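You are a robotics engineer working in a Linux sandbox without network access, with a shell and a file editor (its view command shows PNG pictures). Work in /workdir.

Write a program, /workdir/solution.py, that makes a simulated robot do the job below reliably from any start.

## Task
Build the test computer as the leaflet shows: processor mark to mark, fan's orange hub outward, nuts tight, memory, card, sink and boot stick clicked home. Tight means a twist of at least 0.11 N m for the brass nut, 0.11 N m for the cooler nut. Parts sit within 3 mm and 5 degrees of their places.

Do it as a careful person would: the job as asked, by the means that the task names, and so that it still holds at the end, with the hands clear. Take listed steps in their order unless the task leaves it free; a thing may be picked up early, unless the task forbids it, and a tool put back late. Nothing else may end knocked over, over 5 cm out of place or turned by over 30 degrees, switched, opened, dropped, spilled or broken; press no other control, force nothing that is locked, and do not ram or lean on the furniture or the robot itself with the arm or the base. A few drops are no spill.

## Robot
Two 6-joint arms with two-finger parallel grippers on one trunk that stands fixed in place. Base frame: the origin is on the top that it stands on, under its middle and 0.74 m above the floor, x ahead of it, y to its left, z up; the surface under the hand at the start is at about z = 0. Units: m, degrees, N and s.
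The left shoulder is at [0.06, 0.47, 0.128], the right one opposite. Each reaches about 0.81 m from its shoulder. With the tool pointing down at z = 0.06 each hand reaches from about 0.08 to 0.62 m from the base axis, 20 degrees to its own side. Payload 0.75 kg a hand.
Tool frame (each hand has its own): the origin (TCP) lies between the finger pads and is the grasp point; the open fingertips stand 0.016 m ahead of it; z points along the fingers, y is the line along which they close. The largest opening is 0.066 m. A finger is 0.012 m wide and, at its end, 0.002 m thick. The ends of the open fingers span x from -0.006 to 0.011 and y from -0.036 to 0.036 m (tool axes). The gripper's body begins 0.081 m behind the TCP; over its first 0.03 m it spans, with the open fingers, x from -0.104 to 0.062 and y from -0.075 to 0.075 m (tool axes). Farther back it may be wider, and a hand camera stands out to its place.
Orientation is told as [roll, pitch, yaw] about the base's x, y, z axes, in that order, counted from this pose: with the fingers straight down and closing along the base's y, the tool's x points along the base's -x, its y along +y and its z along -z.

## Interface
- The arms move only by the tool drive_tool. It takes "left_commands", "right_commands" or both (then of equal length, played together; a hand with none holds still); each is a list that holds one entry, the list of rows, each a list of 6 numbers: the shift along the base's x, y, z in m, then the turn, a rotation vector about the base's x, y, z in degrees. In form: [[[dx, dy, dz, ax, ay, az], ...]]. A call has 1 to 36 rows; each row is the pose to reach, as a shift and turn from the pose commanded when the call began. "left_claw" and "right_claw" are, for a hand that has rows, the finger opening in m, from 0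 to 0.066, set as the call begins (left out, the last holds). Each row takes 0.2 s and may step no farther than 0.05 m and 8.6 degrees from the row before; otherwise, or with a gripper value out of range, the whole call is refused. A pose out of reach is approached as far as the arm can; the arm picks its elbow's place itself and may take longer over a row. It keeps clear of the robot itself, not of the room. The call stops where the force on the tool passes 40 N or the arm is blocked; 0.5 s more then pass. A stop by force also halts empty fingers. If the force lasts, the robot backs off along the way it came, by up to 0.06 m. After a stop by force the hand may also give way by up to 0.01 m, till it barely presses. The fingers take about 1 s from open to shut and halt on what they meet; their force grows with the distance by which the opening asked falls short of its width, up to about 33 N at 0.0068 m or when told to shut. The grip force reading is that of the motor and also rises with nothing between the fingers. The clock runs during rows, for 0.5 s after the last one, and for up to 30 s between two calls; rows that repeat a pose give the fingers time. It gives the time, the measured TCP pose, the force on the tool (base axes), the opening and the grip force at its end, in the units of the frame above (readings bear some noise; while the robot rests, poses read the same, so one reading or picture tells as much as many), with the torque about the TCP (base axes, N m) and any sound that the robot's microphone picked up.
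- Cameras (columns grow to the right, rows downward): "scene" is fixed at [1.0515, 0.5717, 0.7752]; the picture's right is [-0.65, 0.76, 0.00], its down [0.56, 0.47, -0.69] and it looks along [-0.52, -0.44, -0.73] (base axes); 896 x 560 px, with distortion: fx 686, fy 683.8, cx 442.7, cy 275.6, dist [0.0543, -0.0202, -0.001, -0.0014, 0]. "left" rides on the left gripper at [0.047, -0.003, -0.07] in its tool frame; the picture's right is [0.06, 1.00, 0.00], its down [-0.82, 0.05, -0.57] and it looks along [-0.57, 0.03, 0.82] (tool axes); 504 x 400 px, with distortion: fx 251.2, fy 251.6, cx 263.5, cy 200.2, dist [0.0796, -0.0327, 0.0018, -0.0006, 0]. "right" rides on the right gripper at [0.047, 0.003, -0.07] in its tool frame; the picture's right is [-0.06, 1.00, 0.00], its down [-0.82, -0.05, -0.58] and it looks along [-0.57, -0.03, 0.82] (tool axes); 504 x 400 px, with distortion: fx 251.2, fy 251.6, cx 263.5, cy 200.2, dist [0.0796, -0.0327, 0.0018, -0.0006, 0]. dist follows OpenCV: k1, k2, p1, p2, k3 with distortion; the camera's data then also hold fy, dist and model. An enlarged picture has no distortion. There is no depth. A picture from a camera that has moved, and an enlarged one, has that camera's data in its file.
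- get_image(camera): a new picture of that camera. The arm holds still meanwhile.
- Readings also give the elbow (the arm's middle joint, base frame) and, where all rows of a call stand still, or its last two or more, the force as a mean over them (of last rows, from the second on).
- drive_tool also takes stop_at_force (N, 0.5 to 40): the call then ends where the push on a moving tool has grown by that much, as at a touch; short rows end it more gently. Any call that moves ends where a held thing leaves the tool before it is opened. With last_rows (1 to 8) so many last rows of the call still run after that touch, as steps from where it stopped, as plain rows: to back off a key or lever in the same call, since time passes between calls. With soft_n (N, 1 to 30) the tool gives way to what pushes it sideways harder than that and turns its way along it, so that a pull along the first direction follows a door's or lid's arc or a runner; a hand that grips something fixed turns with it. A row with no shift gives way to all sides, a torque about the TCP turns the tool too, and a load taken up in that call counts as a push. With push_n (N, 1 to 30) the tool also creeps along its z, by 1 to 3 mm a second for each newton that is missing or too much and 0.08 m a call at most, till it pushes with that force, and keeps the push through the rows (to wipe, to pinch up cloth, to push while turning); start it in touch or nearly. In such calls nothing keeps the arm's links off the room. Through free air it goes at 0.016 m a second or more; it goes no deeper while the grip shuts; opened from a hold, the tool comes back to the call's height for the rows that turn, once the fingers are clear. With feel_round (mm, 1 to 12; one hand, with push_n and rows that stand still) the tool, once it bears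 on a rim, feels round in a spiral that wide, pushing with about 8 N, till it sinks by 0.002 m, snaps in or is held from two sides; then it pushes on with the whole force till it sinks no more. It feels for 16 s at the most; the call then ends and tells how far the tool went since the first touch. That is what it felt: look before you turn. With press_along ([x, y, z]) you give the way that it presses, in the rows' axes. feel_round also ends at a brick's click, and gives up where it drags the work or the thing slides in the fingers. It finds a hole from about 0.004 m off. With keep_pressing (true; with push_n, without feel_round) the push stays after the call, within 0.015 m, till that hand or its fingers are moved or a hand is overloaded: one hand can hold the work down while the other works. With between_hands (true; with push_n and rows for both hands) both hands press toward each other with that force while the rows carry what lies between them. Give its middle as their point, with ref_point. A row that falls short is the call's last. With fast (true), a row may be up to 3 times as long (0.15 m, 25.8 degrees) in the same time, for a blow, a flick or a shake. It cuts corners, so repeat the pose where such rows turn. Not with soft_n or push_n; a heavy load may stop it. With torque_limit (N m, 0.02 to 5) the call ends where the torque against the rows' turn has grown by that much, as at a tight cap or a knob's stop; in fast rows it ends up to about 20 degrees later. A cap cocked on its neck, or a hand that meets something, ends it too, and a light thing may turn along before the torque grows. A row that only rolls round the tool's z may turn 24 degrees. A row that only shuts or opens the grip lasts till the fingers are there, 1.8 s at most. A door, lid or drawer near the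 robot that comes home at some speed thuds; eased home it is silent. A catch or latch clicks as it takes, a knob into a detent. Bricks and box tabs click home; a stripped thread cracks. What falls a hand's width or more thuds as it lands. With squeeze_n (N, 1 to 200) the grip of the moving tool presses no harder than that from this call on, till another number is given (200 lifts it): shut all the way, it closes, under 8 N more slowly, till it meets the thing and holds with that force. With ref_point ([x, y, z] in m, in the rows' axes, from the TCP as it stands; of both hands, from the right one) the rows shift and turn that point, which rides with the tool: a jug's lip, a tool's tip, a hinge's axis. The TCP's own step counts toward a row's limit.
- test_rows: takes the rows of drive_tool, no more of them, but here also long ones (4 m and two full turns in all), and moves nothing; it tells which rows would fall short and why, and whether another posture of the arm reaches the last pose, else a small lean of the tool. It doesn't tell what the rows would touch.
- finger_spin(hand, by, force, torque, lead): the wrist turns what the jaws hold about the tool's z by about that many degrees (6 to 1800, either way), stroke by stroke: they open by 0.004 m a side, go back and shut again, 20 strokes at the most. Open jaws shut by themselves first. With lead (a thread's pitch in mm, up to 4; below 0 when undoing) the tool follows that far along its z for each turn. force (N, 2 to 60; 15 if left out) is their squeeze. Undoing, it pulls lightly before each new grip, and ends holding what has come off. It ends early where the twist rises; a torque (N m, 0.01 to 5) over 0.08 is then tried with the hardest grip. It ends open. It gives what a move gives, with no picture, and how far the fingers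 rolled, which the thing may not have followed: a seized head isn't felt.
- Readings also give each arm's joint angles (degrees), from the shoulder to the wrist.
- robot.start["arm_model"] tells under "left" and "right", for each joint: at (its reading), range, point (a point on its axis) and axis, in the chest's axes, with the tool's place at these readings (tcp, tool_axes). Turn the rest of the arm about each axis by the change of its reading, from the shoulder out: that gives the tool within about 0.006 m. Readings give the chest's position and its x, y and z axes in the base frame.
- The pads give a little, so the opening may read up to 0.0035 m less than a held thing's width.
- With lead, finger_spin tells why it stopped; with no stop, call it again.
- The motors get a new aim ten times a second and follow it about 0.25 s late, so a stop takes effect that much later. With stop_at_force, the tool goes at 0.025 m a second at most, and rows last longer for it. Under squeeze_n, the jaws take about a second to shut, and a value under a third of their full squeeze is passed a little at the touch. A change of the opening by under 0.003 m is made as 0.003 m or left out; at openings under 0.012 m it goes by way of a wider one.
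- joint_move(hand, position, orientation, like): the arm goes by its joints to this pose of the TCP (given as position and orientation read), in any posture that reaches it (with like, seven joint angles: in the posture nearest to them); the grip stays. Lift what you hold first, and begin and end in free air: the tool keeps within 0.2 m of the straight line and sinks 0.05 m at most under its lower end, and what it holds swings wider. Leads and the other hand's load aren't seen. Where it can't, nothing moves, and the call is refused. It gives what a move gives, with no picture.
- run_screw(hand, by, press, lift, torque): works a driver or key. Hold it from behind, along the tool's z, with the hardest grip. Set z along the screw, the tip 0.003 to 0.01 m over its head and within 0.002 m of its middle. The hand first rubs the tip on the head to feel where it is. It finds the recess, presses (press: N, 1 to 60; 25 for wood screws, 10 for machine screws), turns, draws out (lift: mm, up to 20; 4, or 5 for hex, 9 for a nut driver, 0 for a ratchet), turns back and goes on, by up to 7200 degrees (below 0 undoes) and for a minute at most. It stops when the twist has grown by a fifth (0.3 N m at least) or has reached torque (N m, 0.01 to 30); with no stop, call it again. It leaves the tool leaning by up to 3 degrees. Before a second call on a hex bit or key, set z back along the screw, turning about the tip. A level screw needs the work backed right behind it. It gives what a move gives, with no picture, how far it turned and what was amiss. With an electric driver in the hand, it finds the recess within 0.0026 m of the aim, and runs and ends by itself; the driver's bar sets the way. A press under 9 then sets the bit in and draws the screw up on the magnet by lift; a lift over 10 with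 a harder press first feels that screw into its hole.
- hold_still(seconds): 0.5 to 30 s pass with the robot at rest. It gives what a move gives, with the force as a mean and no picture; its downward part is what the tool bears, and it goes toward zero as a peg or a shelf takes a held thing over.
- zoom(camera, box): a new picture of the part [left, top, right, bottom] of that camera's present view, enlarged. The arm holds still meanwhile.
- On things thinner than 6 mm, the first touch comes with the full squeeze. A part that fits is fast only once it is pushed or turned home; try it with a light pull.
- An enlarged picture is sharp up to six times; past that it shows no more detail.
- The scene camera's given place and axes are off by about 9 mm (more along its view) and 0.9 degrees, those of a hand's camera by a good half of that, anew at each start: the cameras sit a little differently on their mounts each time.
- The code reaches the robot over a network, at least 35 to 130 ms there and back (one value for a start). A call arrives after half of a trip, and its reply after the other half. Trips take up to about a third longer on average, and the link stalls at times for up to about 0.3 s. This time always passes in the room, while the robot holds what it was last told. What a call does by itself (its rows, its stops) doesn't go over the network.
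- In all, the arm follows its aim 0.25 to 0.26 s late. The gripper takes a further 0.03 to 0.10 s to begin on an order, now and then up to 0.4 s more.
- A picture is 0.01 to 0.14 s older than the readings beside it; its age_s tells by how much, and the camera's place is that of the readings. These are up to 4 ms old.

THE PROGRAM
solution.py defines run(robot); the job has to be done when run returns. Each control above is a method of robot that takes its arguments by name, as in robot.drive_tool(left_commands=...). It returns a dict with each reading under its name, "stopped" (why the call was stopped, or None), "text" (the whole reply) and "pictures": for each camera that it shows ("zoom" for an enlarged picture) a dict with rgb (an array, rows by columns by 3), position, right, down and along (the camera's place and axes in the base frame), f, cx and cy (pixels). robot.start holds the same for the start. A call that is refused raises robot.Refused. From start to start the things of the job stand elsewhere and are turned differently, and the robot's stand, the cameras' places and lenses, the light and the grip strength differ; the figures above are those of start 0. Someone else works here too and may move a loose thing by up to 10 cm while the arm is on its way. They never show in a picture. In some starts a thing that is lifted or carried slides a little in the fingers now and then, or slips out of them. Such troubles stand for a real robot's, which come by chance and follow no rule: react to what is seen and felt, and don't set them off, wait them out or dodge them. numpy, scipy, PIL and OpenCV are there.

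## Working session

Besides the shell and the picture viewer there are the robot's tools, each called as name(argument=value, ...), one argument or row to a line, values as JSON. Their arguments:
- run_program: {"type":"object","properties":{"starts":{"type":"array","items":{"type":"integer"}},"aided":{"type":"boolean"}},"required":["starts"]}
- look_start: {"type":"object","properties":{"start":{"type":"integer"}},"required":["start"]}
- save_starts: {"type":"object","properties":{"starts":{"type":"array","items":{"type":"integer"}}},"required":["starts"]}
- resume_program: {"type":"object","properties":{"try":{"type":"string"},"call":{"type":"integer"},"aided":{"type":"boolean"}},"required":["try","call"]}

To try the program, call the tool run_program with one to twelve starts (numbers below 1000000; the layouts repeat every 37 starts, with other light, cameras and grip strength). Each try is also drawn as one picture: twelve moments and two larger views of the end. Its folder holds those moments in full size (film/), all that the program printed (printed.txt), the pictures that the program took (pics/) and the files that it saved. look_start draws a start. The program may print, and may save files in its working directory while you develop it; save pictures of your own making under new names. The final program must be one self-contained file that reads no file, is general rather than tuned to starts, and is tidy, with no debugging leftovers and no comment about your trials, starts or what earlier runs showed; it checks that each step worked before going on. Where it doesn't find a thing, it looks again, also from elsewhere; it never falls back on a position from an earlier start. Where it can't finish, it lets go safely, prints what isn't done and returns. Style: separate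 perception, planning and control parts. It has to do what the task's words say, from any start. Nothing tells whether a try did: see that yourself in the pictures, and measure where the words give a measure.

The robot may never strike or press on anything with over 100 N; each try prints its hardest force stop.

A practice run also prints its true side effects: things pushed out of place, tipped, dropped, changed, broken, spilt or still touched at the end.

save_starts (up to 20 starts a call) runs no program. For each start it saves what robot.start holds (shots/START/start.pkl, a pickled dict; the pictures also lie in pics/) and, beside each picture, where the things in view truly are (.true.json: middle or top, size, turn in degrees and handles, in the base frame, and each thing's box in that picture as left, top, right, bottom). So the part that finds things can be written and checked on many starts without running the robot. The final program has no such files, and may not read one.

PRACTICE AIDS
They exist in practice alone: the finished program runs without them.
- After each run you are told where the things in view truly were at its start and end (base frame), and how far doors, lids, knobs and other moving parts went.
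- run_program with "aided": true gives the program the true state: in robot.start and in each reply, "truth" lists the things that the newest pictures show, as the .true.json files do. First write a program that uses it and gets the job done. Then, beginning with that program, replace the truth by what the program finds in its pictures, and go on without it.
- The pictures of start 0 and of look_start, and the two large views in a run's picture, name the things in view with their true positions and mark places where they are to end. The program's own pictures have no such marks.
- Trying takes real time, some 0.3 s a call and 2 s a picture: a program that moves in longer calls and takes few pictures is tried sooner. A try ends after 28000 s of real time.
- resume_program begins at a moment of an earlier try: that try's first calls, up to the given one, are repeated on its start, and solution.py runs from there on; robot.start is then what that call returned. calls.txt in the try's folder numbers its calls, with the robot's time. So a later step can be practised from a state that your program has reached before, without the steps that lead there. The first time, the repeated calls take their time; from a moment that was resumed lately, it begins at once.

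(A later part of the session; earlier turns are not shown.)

```bash
cd /workdir; cat src/f_eyes.py src/j_job.py
```

```text
# ======================================================================================
# Perception: taking pictures and finding the things in them
# ======================================================================================

JOSTLED = spread((0.5, 0.5, 0.05), (0.02, 0.02, 0.2))
SHOVED = spread((45, 45, 0.05), (0.02, 0.02, 8))
ASTRAY = spread((3, 3, 2), (4, 4, 6))
TUMBLED = spread((4, 4, 4), (9, 9, 10))
TILTS = np.array([0 * X] + [rot(Z * turn * DEG) @ X * tilt * DEG for tilt in (8, 18, 30, 45) for turn in range(0, 360, 45)])
BENCH_LOW, BENCH_HIGH = np.array([-0.33, -0.56]), np.array([0.22, 0.56])


class Eyes:
    """Takes pictures and lets them correct the estimate."""

    def __init__(self, robot, world):
        self.robot, self.world, self.estimate = robot, world, world.estimate
        self.plain = {name: View(picture) for name, picture in robot.start["pictures"].items()}

    def view(self, name, points=None, closest=6.0):
        """A picture from the scene camera or a hand's, enlarged on some points if they are given."""
        camera = self.world.scene if name == "scene" else self.world.arms[name].camera
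        plain = self.plain[name]
        size, middle = plain.size, plain.size / 2
        if points is not None:
            plain.pose = camera.pose
            pixels = plain.project(points)[0]
            size = plain.size * np.clip(1.1 * (np.ptp(pixels, axis=0) / plain.size).max(), 1 / closest, 1)
            middle = np.clip((pixels.min(axis=0) + pixels.max(axis=0)) / 2, size / 2, plain.size - size / 2)
        box = np.round(np.r_[middle - size / 2, middle + size / 2]).astype(int).tolist()
        return View(self.robot.zoom(camera=name, box=box)["pictures"]["zoom"], camera)

    def close_up(self, name, shape, places, margin=0.025):
        corners = np.concatenate([carry(place, shape.corners) for place in places])
        return self.view(name, np.concatenate([corners + margin * way for way in (X, -X, Y, -Y)]))

    def occluders(self, view, things):
        bodies = self.world.bodies(things) + [(PLINTH, arm.shoulder.pose) for arm in self.world.arms.values()]
        for arm in self.world.arms.values():
            own = view.camera is arm.camera
            bodies += hand_bodies(arm.tool.pose, arm.opening)[:4] if own else arm.bodies()
        return bodies

    def match(self, view, root, things, effort=1):
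        view.pose = view.camera.pose
        trace = tracer(view, [thing.body for thing in things], self.occluders(view, things))
        points = trace(at(), 8, 100).points
        centre = points.mean(axis=0) if len(points) else root.pose[:3, 3]
        return fit(view, trace, centre, self.estimate.doubt(root, view.camera, centre), effort)

    def measure(self, view, root, things=None, slack=None, effort=1, least=0.45):
        """Fit things that hang together with root, which may have moved by slack. Tells whether they were seen."""
        things = self.world.family(root) if things is None else things
        if slack is not None:
            self.estimate.loosen(root, slack)
        found = self.match(view, root, things, effort)
        seen = found.count >= 25 and found.support >= least and found.surprise < 7
        note("measure", view, root, things, found, seen)
        if seen:
            self.estimate.update(root, view.camera, found)
        elif slack is not None:
            self.estimate.loosen(root, -slack)
        view.pose = view.camera.pose
        return seen

    def measure_fingers(self, view, arm, effort=1):
        """Learn where the camera sits on the hand from the fingers in its picture."""
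        view.pose, centre = arm.camera.pose, arm.tool.pose[:3, 3]
        found = fit(view, finger_tracer(view, arm.tool.pose, arm.opening), centre,
                    self.estimate.doubt(arm.tool, arm.camera, centre), effort)
        note("fingers", view, arm.tool, [], found, found.support > 0.6)
        if found.support > 0.6:
            found.information /= 4
            self.estimate.update(arm.tool, arm.camera, found)
        return found.support > 0.6

    def fixtures(self, without=()):
        """The trays and what stands untouched in their holders."""
        world = self.world
        return [world.table] + [thing for thing in world.things[2:]
                                if thing.known and thing.parent is world.table and thing not in without and not thing.moved]

    def bearings(self, view, base, part):
        """Fit what is round a part's place on a base. Tells whether that was seen."""
        world = self.world
        if base is world.table:
            return self.measure(view, base, self.fixtures([part]))
        on_frame = [thing for thing in world.family(world.frame) if thing is not part]
        on_board = [thing for thing in on_frame if world.board in thing.lineage()]
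        seen = bool(on_board) and self.measure(view, world.board, on_board)
        if base is world.frame:
            self.estimate.loosen(world.board, JOSTLED * bool(on_board))
            seen |= self.measure(view, base, [thing for thing in on_frame if thing not in on_board])
        return seen

    def inspect(self, camera, part, base, slack=None, places=(), effort=1, least=0.45):
        """One picture of a part, of other places for it and of what is round them. Tells what of it was seen."""
        view = self.close_up(camera, part.shape, (part.pose, *places), 0.025 if effort < 5 else 0.06)
        placed = base is not None and self.bearings(view, base, part)
        return placed, self.measure(view, part, slack=slack, effort=effort, least=least)

    def find_frame(self):
        """Find the frame anew in the scene camera's view, even if it has been moved."""
        frame = self.world.frame
        view = self.close_up("scene", frame.shape, [frame.pose], 0.06)
        return any(self.measure(view, frame, slack=slack, effort=effort, least=0.5) for slack, effort in ((16 * JOSTLED, 3), (SHOVED, 12)))

    def confirm(self, camera, part, slack=World.RESTING):
        """Whether a part that no hand holds is seen about where it is thought to be."""
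        self.estimate.loosen(self.world.frame, JOSTLED)
        return self.inspect(camera, part, part.parent, slack)[1] or self.inspect(camera, part, part.parent, ASTRAY, effort=3)[1]

    def guesses(self, clues, part, near, reach, fallen):
        """Poses that a view suggests for a part within reach of a point. Fallen parts may lie any way."""
        kind, spacing = part.kind, np.clip(part.kind.size / 3.5, 3.5 * MM, 12 * MM)
        spots = np.array(list(product(*map(np.arange, BENCH_LOW, BENCH_HIGH, [spacing] * 2))))
        spots = spots[np.linalg.norm(spots - near[:2], axis=1) < reach]
        attitudes = [axes for axes in kind.attitudes if fallen or not kind.stands or axes[2, 2] > 0.99]
        relief = Relief(self.world.bodies([part]), BENCH_LOW, BENCH_HIGH)
        found = likely_places(clues, relief, part.shape, attitudes, TILTS if fallen else TILTS[:1], spots, 10 if fallen else 6)
        doubt = spread(np.array([0.7, 0.7, 0]) * spacing / MM + Z * (2.5 if fallen else 1), (8, 8, 10) if fallen else (1, 1, 10))
        return found + [place for place in part.haunts if np.linalg.norm(place[:2, 3] - near[:2]) < reach + kind.size], doubt

    def spot(self, camera, view, parts, near, reach, fallen=False, ruled_out=()):
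        """Look in a view for parts whose places aren't known, but not at points that have been ruled out."""
        clues = parts and Clues(view, self.occluders(view, []))
        for part in parts:
            last = part.pose
            guesses, doubt = self.guesses(clues, part, near, reach, fallen)
            guesses = [place for place in guesses if all(
                np.linalg.norm(carry(place, part.kind.middle) - point) > 0.012 for point in ruled_out)]
            if self.pick_out(camera, clues, part, guesses, doubt):
                part.known, part.moved = True, part.moved or np.abs(part.pose - last)[:3, 3].max() > 3 * MM
                clues.explain(part.body)
            else:
                part.local = last

    def sight_of(self, camera, part):
        """A picture of where a part seems to lie, with the camera's place put right by the things round it."""
        view = self.close_up(camera, part.shape, [part.pose], 0.045)
        self.measure(view, self.world.table, self.fixtures([part]))
        self.measure(view, self.world.frame, slack=JOSTLED)
        return Clues(view, self.occluders(view, [part]))

    def locate(self, part, sights):
        """Settle from several pictures how a part lies. Tells whether they bear it out."""
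        def merit(place, _, fits):
            weights = np.sqrt([found.count for found in fits]) + 1e-6
            colours = [sight.score(part.shape, place[:3, :3], place[None, :3, 3])[0] for sight in sights]
            return (np.average([found.support for found in fits], weights=weights), np.average(colours, weights=weights),
                    sum(found.count >= 25 and found.support > 0.42 for found in fits))

        guesses = [part.pose]
        for sight in sights[:2]:
            guesses += self.guesses(sight, part, part.middle, 0.015 + 0.3 * part.kind.size, True)[0]
        guesses = [place for index, place in enumerate(guesses) if not any(np.allclose(place, other) for other in guesses[:index])]
        results = [fit_in_all(sights, part.shape, place, TUMBLED) for place in guesses]
        merits = [merit(*result) for result in results]
        best = np.argmax([support + 0.12 * colours for support, colours, _ in merits])
        (place, doubt, _), (support, colours, witnesses) = results[best], merits[best]
        note("locate", part.name, len(guesses), best, support, colours, witnesses, dd(at(), place))
        self.estimate.attach(part, self.world.table, place, restated(doubt + spread(0.7, 0.5), place[:3, :3].T, part.kind.middle))
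        return support > 0.46 and colours > 0.2 and witnesses >= 2

    def pick_out(self, camera, clues, part, guesses, doubt):
        """Fit a part at each guessed pose, and try the best fits in a picture of their own."""
        def put(place, share):
            self.estimate.attach(part, self.world.table, place, restated(doubt * share, place[:3, :3].T, part.kind.middle))

        fits, rivals = [], {other.shape for other in self.world.parts if other.kind.size == part.kind.size}
        for guess in guesses:
            put(guess, 1)
            found = self.match(clues.view, part, [part], 2)
            place = found.change @ guess
            colours = {shape: clues.score(shape, place[:3, :3], place[None, :3, 3])[0] for shape in rivals}
            note("guess", part.name, np.round(place[:3, 3] / MM), found.support, found.count, colours[part.shape], max(colours.values())) if found.support > 0.45 else None
            coloured = max(colours, key=colours.get) is part.shape and colours[part.shape] > (0.5 if found.count < 150 else -1)
            if found.count >= 10 and found.support > 0.52 and coloured:
                fits.append((found.support + 0.1 * colours[part.shape], place))
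        for _, place in sorted(fits, key=lambda entry: -entry[0])[:3]:
            put(place, 0.2)
            if self.measure(self.close_up(camera, part.shape, [place], 0.015), part, [part], effort=2, least=0.52):
                return True
        return False

    def tell_apart(self, camera, part):
        """Turn a part into that one of its look-alike poses whose colours suit a picture. Tells whether the picture settles it."""
        view = self.close_up(camera, part.shape, [part.pose], 0.03)
        self.measure(view, part, slack=World.RESTING)
        scores, count = Clues(view, self.occluders(view, [part])).contest(part.shape, [part.pose @ turn for turn in part.kind.twins])
        second, best = np.sort(scores)[-2:]
        note("twins", part.name, camera, scores, count)
        settled = count > 25 and best - second > 0.6 * count / len(scores) * 2
        if settled and scores.argmax():
            self.estimate.attach(part, part.parent, part.local @ part.kind.twins[scores.argmax()], 4 * World.RESTING)
        return settled
# ======================================================================================
# The job, step by step as the leaflet shows it
# ======================================================================================

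ATTEMPTS = 8


@dataclass(eq=False)
class Step:
    """A seat and the parts of which any one may go into it."""
    title: str
    parts: list
    seat: Seat


def leaflet_steps(world):
    frame, board = world.frame, world.board
    return ([Step("main board", [board], Seat(frame, at(0, -42, 25.6)))]
            + [Step("brass nut on the board", world.brass_nuts, Seat(frame, at(*spot, 25.6))) for spot in BOARD_STUDS]
            + [Step("coin cell", [world.coin], Seat(board, at(83, -5, 1.7))),
               Step("chipset sink", [world.sink], Seat(board, at(79, 45, 1.5))),
               Step("processor", [world.processor], Seat(board, at(20, 0, 2.75))),
               Step("contact frame", [world.contact_frame], Seat(board, at(20, 0, 0))),
               Step("tower cooler", [world.cooler], Seat(board, at(20, 0, 7.4)))]
            + [Step("cooler nut", world.cooler_nuts, Seat(board, at(*spot, 18.4))) for spot in COOLER_STUDS]
            + [Step("fan", [world.fan], Seat(world.cooler, at(0, -33, 27)))]
            + [Step("memory stick", [stick], Seat(board, at(*MEMORY_SLOTS[slot], 2.7))) for stick, slot in zip(world.memory, (2, 0))]
            + [Step("video card", [world.card], Seat(board, at(-80, 20, 2.8))),
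               Step("brass nut on the post", world.brass_nuts, Seat(frame, at(*POST, 139.6))),
               Step("boot stick", [world.boot_stick], Seat(board, at(83, -45.5, 3.7)))]
            + [Step("slim drive", [drive], Seat(frame, at(*bay, 16.3))) for drive, bay in zip(world.drives, BAYS)])


class Job:
    def __init__(self, robot):
        self.robot, self.world = robot, World(robot.start)
        self.eyes = Eyes(robot, self.world)
        self.skills = Skills(robot, self.world, self.eyes)
        self.steps = leaflet_steps(self.world)
        self.estimate = self.world.estimate
        self.seated, self.done, self.oriented, self.pressed = {}, [], set(), []

    def calibrate(self):
        """Find the trays from the scene camera, then learn each arm's errors from its own camera's views of them."""
        world, eyes, skills = self.world, self.eyes, self.skills
        pictures = self.robot.start["pictures"]
        views = (eyes.view("scene") if attempt else View(pictures["scene"], world.scene) for attempt in range(4))
        if not any(eyes.measure(view, world.table, eyes.fixtures(), effort=4 + 6 * attempt) for attempt, view in enumerate(views)):
            raise Trouble("the trays aren't seen")
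        for arm in world.arms.values():
            eyes.measure_fingers(View(pictures[arm.name], arm.camera), arm, 2)
        for arm in world.arms.values():
            skills.rest(arm)
        for corners in BENCH_HALVES[:2]:
            eyes.measure(eyes.view("scene", corners), world.table, eyes.fixtures())
        for part in world.parts:
            if part.kind.size > 0.05:
                part.known = eyes.inspect("scene", part, None, World.RESTING, least=0.52)[1]
        for arm in world.arms.values():
            for x, y, distance in ((0.05, 0.33, 0.3), (0.08, 0.2, 0.24)):
                point = np.array([x, y * arm.side, 0])
                if skills.look_at(point, distance, arms=[arm]):
                    view = eyes.view(arm.name)
                    eyes.measure_fingers(view, arm)
                    eyes.measure(view, world.table, eyes.fixtures(), effort=3)
                    eyes.spot(arm.name, view, world.unknown, point, 0.25)

    def survey(self):
        """Find the parts that aren't in their holders, and pull the frame within easy reach."""
        world, skills = self.world, self.skills
        self.calibrate()
        for part in world.unknown:
            try:
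                part.known or skills.search(part, [2.0])
            except Missing as missing:
                print(missing)
        note("SURVEY", [(part.name, dd(at(), part.pose)) for part in world.parts if part.moved or not part.known])
        drag = plan_drag(world)
        if drag:
            skills.drag_frame(*drag)

    def lose(self, part):
        """Forget where a part is, but for a hint at where to look first."""
        part.haunts.append(part.pose)
        self.estimate.attach(part, self.world.table, part.pose, ASTRAY)
        self.seated.pop(part, None)
        self.oriented.discard(part)
        part.known = False

    def choose(self, step):
        """Of the parts that fit a seat, the one that is easiest to bring there."""
        def cost(part):
            try:
                return plan_route(self.world, part, step.seat).cost if part.known else 1000
            except Trouble:
                return 500

        spare = [part for part in step.parts if part not in self.seated]
        return spare[0] if len(spare) == 1 else min(spare, key=cost)

    def orient(self, part):
        if len(part.kind.twins) > 1 and part not in self.oriented and not lies_flat(part):
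            self.skills.orient(part)
            self.oriented.add(part)

    def bring(self, part, seat):
        """Carry a part to its seat, by way of the other hand or of a place to stand if need be. Tells the last stance."""
        world, skills = self.world, self.skills
        for _ in range(10):
            if not world.holder(part) and lies_flat(part):
                skills.stand_up(part)
                self.oriented.discard(part)
                continue
            self.orient(part)
            try:
                route = plan_route(world, part, seat)
            except NoRoute:
                if world.holder(part):
                    skills.put_aside(part)
                    raise
                skills.take(part, plan_pick(world, part))
                continue
            note("ROUTE", part.name, [(s.arm.name[0], round(s.cost), round(np.degrees(np.arccos(-s.tool[2, 2]))) if s.place is not None else 0) for s in route.stances], route.in_air)
            stances = route.stances
            if not world.holder(part):
                skills.take(part, stances[0])
                if skills.has_slid(part, stances[0]):
                    continue
            if len(stances) == 2:
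                return stances[1]
            if not route.in_air:
                skills.park(part, stances[1])
                continue
            skills.pass_over(part, stances[1], stances[2])
            if len(stances) == 4 and not skills.has_slid(part, stances[3]):
                return stances[3]
        raise Trouble(f"the {part.name} doesn't get nearer to its place")

    def nearest_seat(self, part, seat):
        """Of the ways in which a part may sit in a seat, the one nearest to how it lies."""
        turn = max(part.kind.alike, key=lambda turn: np.trace(inverse(seat.pose @ turn) @ part.pose))
        return Seat(seat.base, seat.local @ turn)

    def lies_in(self, part, seat):
        move, turn = difference(self.nearest_seat(part, seat).pose, part.pose)
        return np.linalg.norm(move[:2]) < 2 * MM and move[2] < 0.4 * (part.kind.mouth + 1.5 * part.kind.snug) * MM and (
            np.linalg.norm(turn[:2] if part.kind.screws else turn) < (10 if part.kind is COIN else 4) * DEG)

    def place(self, part, seat):
        """Put a part into its seat and click it home if it is of that kind."""
        world, skills, kind = self.world, self.skills, part.kind
        height = kind.snug * MM
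        self.orient(part)
        if not world.holder(part) and self.lies_in(part, seat):
            seat, clicked, sits = self.nearest_seat(part, seat), False, True
            self.estimate.attach(part, seat.base, raised(height)(seat.local), LET_GO)
        else:
            stance = self.bring(part, seat)
            seat = Seat(seat.base, inverse(seat.base.pose) @ stance.place)
            clicked = skills.set_in(part, seat, stance)
            sits = clicked or skills.review(stance.arm.name, part, seat, height)
        near = np.linalg.norm(skills.offset(part, seat)) < height + 4 * MM
        if not clicked and not kind.screws and sits == kind.clicks and near:
            stance = plan_press(world, part)
            clicked = skills.press(part, stance, 56 if sits else 8)
            sits = clicked or skills.review(stance.arm.name, part, seat, height)
            self.pressed.append(part)
        silent = kind.clicks and self.pressed.count(part) > 1 and clearance(part, seat) < 0.5 * height + 0.5 * MM
        if not sits or kind.clicks and not clicked and not silent:
            raise Trouble(f"the {part.name} isn't home")
        skills.note_seated(part, seat, height * kind.screws)
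        self.seated[part] = seat

    def tighten(self, nut):
        """Turn a nut until it is felt to be tight and seen to be down."""
        skills, seat = self.skills, self.seated[nut]
        for attempt in range(3):
            stance, angle = plan_stroke(self.world, nut, seat)
            note("STROKE", stance.arm.name, angle / DEG, np.degrees(np.arccos(-stance.tool[2, 2])))
            tight = skills.screw(nut, seat, stance, angle)
            skills.review(stance.arm.name, nut, seat, 0)
            offset = skills.offset(nut, seat)
            if np.linalg.norm(offset[:2]) > 3 * MM or offset[2] > nut.kind.mouth * MM - MM:
                raise Missing(f"the {nut.name} isn't on its stud")
            down = offset[2] < (1.0 + 0.4 * tight) * MM
            skills.note_seated(nut, seat, 0 if down else offset[2])
            if down and (tight or attempt):
                return
        raise Trouble(f"the {nut.name} doesn't come tight")

    def carry_out(self, step):
        """Do one step, and try again from how things then stand whenever it goes wrong."""
        part = self.choose(step)
        for attempt in range(ATTEMPTS):
            try:
                if not part.known:
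                    self.skills.search(part, [0.17, 2.0], fallen=attempt > 0)
                if part not in self.seated:
                    self.place(part, step.seat)
                if part.kind.screws:
                    self.tighten(part)
                self.done.append(step)
                return
            except Trouble as trouble:
                print(f"{step.title}: {trouble}")
                note("TROUBLE", repr(trouble))
                self.skills.withdraw()
                if not self.skills.holds(part) and (part not in self.seated or isinstance(trouble, Missing)):
                    self.lose(part)
                    self.eyes.find_frame()
        raise Trouble(f"giving up on the {step.title}")

    def finish(self):
        """Put down what is still held, take the hands away and tell what isn't done."""
        for arm in self.world.arms.values():
            try:
                for part in filter(self.skills.holds, self.world.family(arm.tool)):
                    self.skills.put_aside(part)
                self.skills.rest(arm)
            except Trouble as trouble:
                print(trouble)
        left = [step.title for step in self.steps if step not in self.done]
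        print("Not done: " + ", ".join(left) if left else "The test computer is built.")

    def run(self):
        try:
            self.survey()
            for step in self.steps:
                self.carry_out(step)
        except Trouble as trouble:
            print(trouble)
        finally:
            self.finish()


def run(robot):
    Job(robot).run()
```

```bash
cd /workdir; cat dev/src.py; cat src/d_kinematics.py
```

```text
import glob,os,sys,time,pickle,json
for f in sorted(glob.glob('/workdir/src/*.py')): exec(compile(open(f).read(),f,'exec'))
from lib import load_pic, save
np.set_printoptions(precision=2,suppress=True,linewidth=190)
def start(n): return pickle.load(open(f'/workdir/shots/{n}/start.pkl','rb'))
def tile(ims,cols):
    h=max(i.shape[0] for i in ims); w=max(i.shape[1] for i in ims); rows=-(-len(ims)//cols)
    out=np.zeros((h*rows,w*cols,3),np.uint8)
    for k,i in enumerate(ims): out[k//cols*h:k//cols*h+i.shape[0],k%cols*w:k%cols*w+i.shape[1]]=i
    return out
def draw(v,bodies,others=[],col=(255,0,255),im=None,spacing=5):
    im=v.rgb.copy() if im is None else im
    o=outline(v,bodies,others,spacing,limit=20000)
    for p in v.project(o.points)[0]: cv2.circle(im,(int(round(p[0]*16)),int(round(p[1]*16))),8,col,-1,cv2.LINE_AA,4)
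    return im
def wire(v,bodies,col=(0,255,0),im=None):
    im=v.rgb.copy() if im is None else im
    for sh,T in bodies:
        for s in sh.solids:
            p,d=v.project(carry(T,s.corners*MM))
            if d.min()>.01: cv2.polylines(im,[cv2.convexHull((p*16).astype(np.int32))],True,col,1,cv2.LINE_AA,4)
    return im
NOTED=[]; EYES=[None]; OUT=[sys.stdout]; REC=[None]
def log(*a): print(*([f'[{REC[0].n} {REC[0].t:.0f}]'] if REC[0] else []),*[np.round(x,2) if isinstance(x,(float,np.floating)) else x for x in a],file=OUT[0],flush=True)
def note(kind,*a):
    """dev log: writes a line and, for fits, keeps an overlay"""
    if kind in('measure','fingers'):
        v,root,things,F,seen=a; cam=getattr(v.camera,'label','?'); k=len(NOTED); NOTED.append(1)
        log(f'   #{k} {cam} {getattr(root,"name","fingers")}: {"ok" if seen else "NO"} s={F.support:.2f} n={F.count} z={F.surprise:.1f}',np.round(F.step[:3]/MM,1),np.round(F.step[3:]/DEG,1))
        if things and REC[0]:
            keep=v.pose; v.pose=inverse(F.change)@keep
            im=draw(v,[t.body for t in things],[(s,inverse(F.change)@T) for s,T in EYES[0].occluders(v,things)],spacing=6); v.pose=keep
            cv2.imwrite(f'ov/{k:03d}.jpg',im[...,::-1],[1,85])
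    else: log(kind,*a)
class TimeUp(BaseException): pass
class Rec:
    cap=1e9
    def __init__(s,robot):
        s.r=robot; s.start=robot.start; s.Refused=robot.Refused; s.n=0; s.t=robot.start['t']; REC[0]=s; OUT[0]=open('log.txt','w'); os.makedirs('ov',exist_ok=True)
        s.f=open('log.pkl','wb'); pickle.dump(('start',{},robot.start),s.f); s.snap=None
    def __getattr__(s,n):
        def f(**k):
            if s.t>s.cap: raise TimeUp()
            S=s.snap() if s.snap and n=='zoom' else None
            r=getattr(s.r,n)(**k); s.n+=1; s.t=r.get('t',s.t); rr=dict(r); rr['pictures']={c:{**p,'rgb':cv2.imencode('.jpg',p['rgb'],[1,95])[1]} for c,p in (r.get('pictures') or {}).items()}; rr['snap']=S
            pickle.dump((n,k,rr),s.f); s.f.flush()
            if r.get('stopped'): log('   STOPPED',r['stopped'])
            extra=[l for l in r['text'].split('\n') if not l.startswith(('t:','left_','right_','chest','left joints','right joints'))]
            if extra and n not in('zoom','get_image'): log('   TEXT',' | '.join(extra)[:300])
            return r
        return f
def loadlog(run,decode=True):
    L=[]
    with open(f'/workdir/runs/{run}/log.pkl','rb') as f:
        try:
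            while 1: L.append(pickle.load(f))
        except EOFError: pass
    if len(L)==1: L=L[0]
    for n,k,r in L[1:]:
        for p in r['pictures'].values():
            if decode: p['rgb']=cv2.imdecode(p['rgb'],1)
    return L
def ovs(run,ks,cols=3,name='ov'):
    ims=[cv2.imread(f'/workdir/runs/{run}/ov/{k:03d}.jpg')[...,::-1] for k in ks]
    ims=[np.ascontiguousarray(i[:,130:-130] if i.shape[1]>600 else cv2.resize(i,(636,500),interpolation=cv2.INTER_CUBIC)) for i in ims]
    for i,k in zip(ims,ks): cv2.putText(i,str(k),(5,20),0,.7,(255,255,0),2)
    save(tile(ims,cols),name)
def label(w,eyes):
    w.scene.label='scene'; EYES[0]=eyes
    for h,a in w.arms.items(): a.camera.label=h
def dump(w,hands,name='state.pkl'):
    """picklable snapshot of the estimate"""
    idx={id(n):i for i,n in enumerate(w.estimate.nodes)}
    S=dict(cov=w.estimate.covariance.copy(),nodes=[{k:(idx.get(id(v)) if k=='parent' else v) for k,v in vars(n).items() if k in('parent','local','joints','offsets','known','moved','haunts')} for n in w.estimate.nodes],
           hands={x.name:{k:v for k,v in vars(x).items() if k in('learnt','unsure','load','held_width','command','exact')} for x in hands.values()},open={h:a.opening for h,a in w.arms.items()})
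    if name: pickle.dump(S,open(name,'wb'))
    return pickle.loads(pickle.dumps(S))
def restore(w,hands,S):
    w.estimate.covariance=S['cov'].copy()
    for n,d in zip(w.estimate.nodes,S['nodes']):
        for k,v in d.items(): setattr(n,k,(None if v is None else w.estimate.nodes[v]) if k=='parent' else v)
        if 'joints' in d: n.place(n.joints)
    for x in hands.values(): vars(x).update(S['hands'][x.name])
    for h,a in w.arms.items(): a.opening=S['open'][h]

def from_truth(w,n):
    """dev only: put scattered parts where the saved truth has them"""
    T=json.load(open(f'/workdir/shots/{n%37}/pics/000_scene.true.json'))['things']; F=next(t for t in T if t['name']=='test frame')
    lay=inverse(at(F['centre'][0]*1e3,F['centre'][1]*1e3,0,F['yaw']-90))
    for nm,parts in(('cooler fan',[w.fan]),('tower cooler',[w.cooler]),('chipset sink',[w.sink]),('brass nut',w.brass_nuts),('cooler nut',w.cooler_nuts)):
        for t,p in zip([t for t in T if t['name']==nm],parts):
            P=lay@at(t['centre'][0]*1e3,t['centre'][1]*1e3,t['foot_top_z'][0]*1e3,0 if 'nut' in nm else t['yaw']-90)
            if np.linalg.norm(P[:2,3]-p.local[:2,3])>.008 and nm!='tower cooler' or np.linalg.norm(P[:2,3]-p.local[:2,3])>.02: p.local=P; p.moved=True; w.estimate.loosen(p,spread((1.5,1.5,.3),(.3,.3,1)))
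def begin(robot):
    """dev: wrap the robot"""
    robot=Rec(robot); n=int(os.getcwd().split('start')[-1])
    J=Job(robot); label(J.world,J.eyes); robot.snap=lambda:dump(J.world,J.skills.hands,None)
    return robot,n,J
def dd(a,b): return np.round(np.r_[difference(a,b)]/np.repeat([MM,DEG],3),1)

def sabotage(J,part,height,side=(0,0),tilt=(0,0)):
    """dev: let a part fall once, shortly after it is taken, to exercise the recovery"""
    S=J.skills; real=S.take; done=[]
    def take(p,stance):
        real(p,stance)
        if (p is part or p.name==part) and not done:
            done.append(1); hand=S.hands[stance.arm]
            T=shift(np.r_[side,height-30]*MM)@turn_about(np.r_[tilt,0]*DEG,p.middle)@hand.tool
            if height>30: hand.slide(raised((height-30)*MM)(hand.tool))
            hand.slide(T); log('DROP',p.name,dd(at(),p.pose))
            hand.play([hand.command],hand.held_width+(0.012 if any(tilt) else 0.005)); hand.play([hand.command],0)
    S.take=take
def drive_steps(robot,n,J,steps,go_on=True):
    import traceback,resource
    try:
        try: J.survey()
        except Exception as e: log('FAILED survey',traceback.format_exc()[-900:]); print('survey',repr(e)); return
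        for i in steps:
            log('=====',i,J.steps[i].title)
            try: J.carry_out(J.steps[i])
            except Exception as e:
                log('FAILED',traceback.format_exc()[-900:]); print(i,repr(e))
                try: J.finish()
                except Exception: log('FAILED finish',traceback.format_exc()[-700:]); return
                if i==0: return
        log('===== end'); J.finish()
    except TimeUp: log('TIME UP'); print('time up')
    finally: log('RSS',resource.getrusage(0).ru_maxrss//1024,'cpu',time.process_time())
# ======================================================================================
# The arms: waist, shoulder, elbow, forearm roll, wrist pitch and wrist roll, seen from the shoulder
# ======================================================================================

SIDES = {"left": 1, "right": -1}
SHOULDER = np.array([0.06, 0.47, 0.128])
UPPER_ARM, FOREARM, WRIST = np.array([0.05955, 0, 0.3]), 0.3, 0.1997
FULL_STRETCH = 0.601
JOINT_LOW, JOINT_HIGH = np.radians([[-170, -98, 10, -170, 14, -170], [170, 66, 170, 170, 122, 170]])
LINK_WEIGHTS = 9.81 * np.array([0.8, 0.79, 0.32, 0.41, 0.7])


@dataclass
class Posture:
    """The joints' axes and a point on each, and the poses of upper arm, forearm and tool."""
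    axes: np.ndarray
    points: np.ndarray
    links: tuple

    @property
    def tool(self):
        return self.links[-1]

    def jacobian(self, centre):
        return np.c_[np.cross(self.axes, centre - self.points), self.axes].T

    def gravity(self):
        """The torque of the links' weight about each joint."""
        elbow, wrist, along = self.points[2], self.points[3], self.axes[5]
        centres = np.array([0.7 * elbow, 0.65 * elbow + 0.35 * wrist, 0.16 * elbow + 0.84 * wrist,
                            wrist + 0.047 * along, wrist + 0.11 * along])
        levers = np.cross(centres[None] - self.points[:, None], -Z)
        return (np.einsum("ijk,ik->ij", levers, self.axes) * LINK_WEIGHTS * np.triu(np.ones((6, 5)), -1)).sum(axis=1)


def posture(joints):
    upper = rot(Z * joints[0]) @ rot(Y * joints[1])
    fore = upper @ rot(Y * joints[2])
    rolled = fore @ rot(Z * joints[3])
    hand = rolled @ rot(Y * joints[4]) @ rot(Z * joints[5])
    elbow = upper @ UPPER_ARM
    wrist = elbow + FOREARM * fore[:, 2]
    return Posture(np.array([Z, upper[:, 1], upper[:, 1], fore[:, 2], rolled[:, 1], hand[:, 2]]),
                   np.array([np.zeros(3), np.zeros(3), elbow, wrist, wrist, wrist]),
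                   (pose(upper), pose(fore, elbow), pose(hand, wrist + WRIST * hand[:, 2])))


def solve(tools):
    """Joint angles for one or many tool poses, as near as the arm gets, and the wrist's distance from the shoulder."""
    wrist = tools[..., :3, 3] - WRIST * tools[..., :3, 2]
    stretch = np.linalg.norm(wrist, axis=-1)
    upper, offset = np.linalg.norm(UPPER_ARM), np.arctan2(UPPER_ARM[0], UPPER_ARM[2])
    bend = np.arccos((np.clip(stretch, 0.05, FULL_STRETCH) ** 2 - upper ** 2 - FOREARM ** 2) / (2 * upper * FOREARM))
    waist = np.arctan2(wrist[..., 1], wrist[..., 0])
    lean = np.arccos(wrist[..., 2] / stretch) - np.arctan2(FOREARM * np.sin(bend), upper + FOREARM * np.cos(bend))
    fore = Rotation.from_euler("ZY", np.c_[waist.ravel(), (lean + bend).ravel()]).inv().as_matrix()
    hand = fore.reshape(waist.shape + (3, 3)) @ tools[..., :3, :3]
    return np.stack([waist, lean - offset, bend + offset, np.arctan2(hand[..., 1, 2], hand[..., 0, 2]),
                     np.arccos(np.clip(hand[..., 2, 2], -1, 1)),
                     np.arctan2(hand[..., 2, 1], -hand[..., 2, 0])], axis=-1), stretch


def read_tool(reply, name):
    """The tool's pose in the base frame as the robot reads it."""
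    turn = Rotation.from_euler("xyz", reply[name + "_orientation"], degrees=True).as_matrix()
    return pose(turn @ DOWN, reply[name + "_position"])


def read_joints(reply, name):
    """The joint angles that agree best with the rounded readings of the joints and of the tool."""
    side = SIDES[name]
    joints = np.radians(np.delete(reply[name + "_joint angles"], 2)) * [-side, 1, 1, -side, 1, -side]
    now = posture(joints)
    move, turn = difference(now.tool, shift(-SHOULDER * [1, side, 1]) @ read_tool(reply, name))
    weights = np.r_[np.full(3, 0.07 * DEG / (0.04 * MM)), np.full(3, 2.0)]
    rows = np.r_[now.jacobian(now.tool[:3, 3]) * weights[:, None], np.eye(6)]
    return joints + np.linalg.lstsq(rows, np.r_[np.r_[move, turn] * weights, np.zeros(6)], rcond=None)[0]
```

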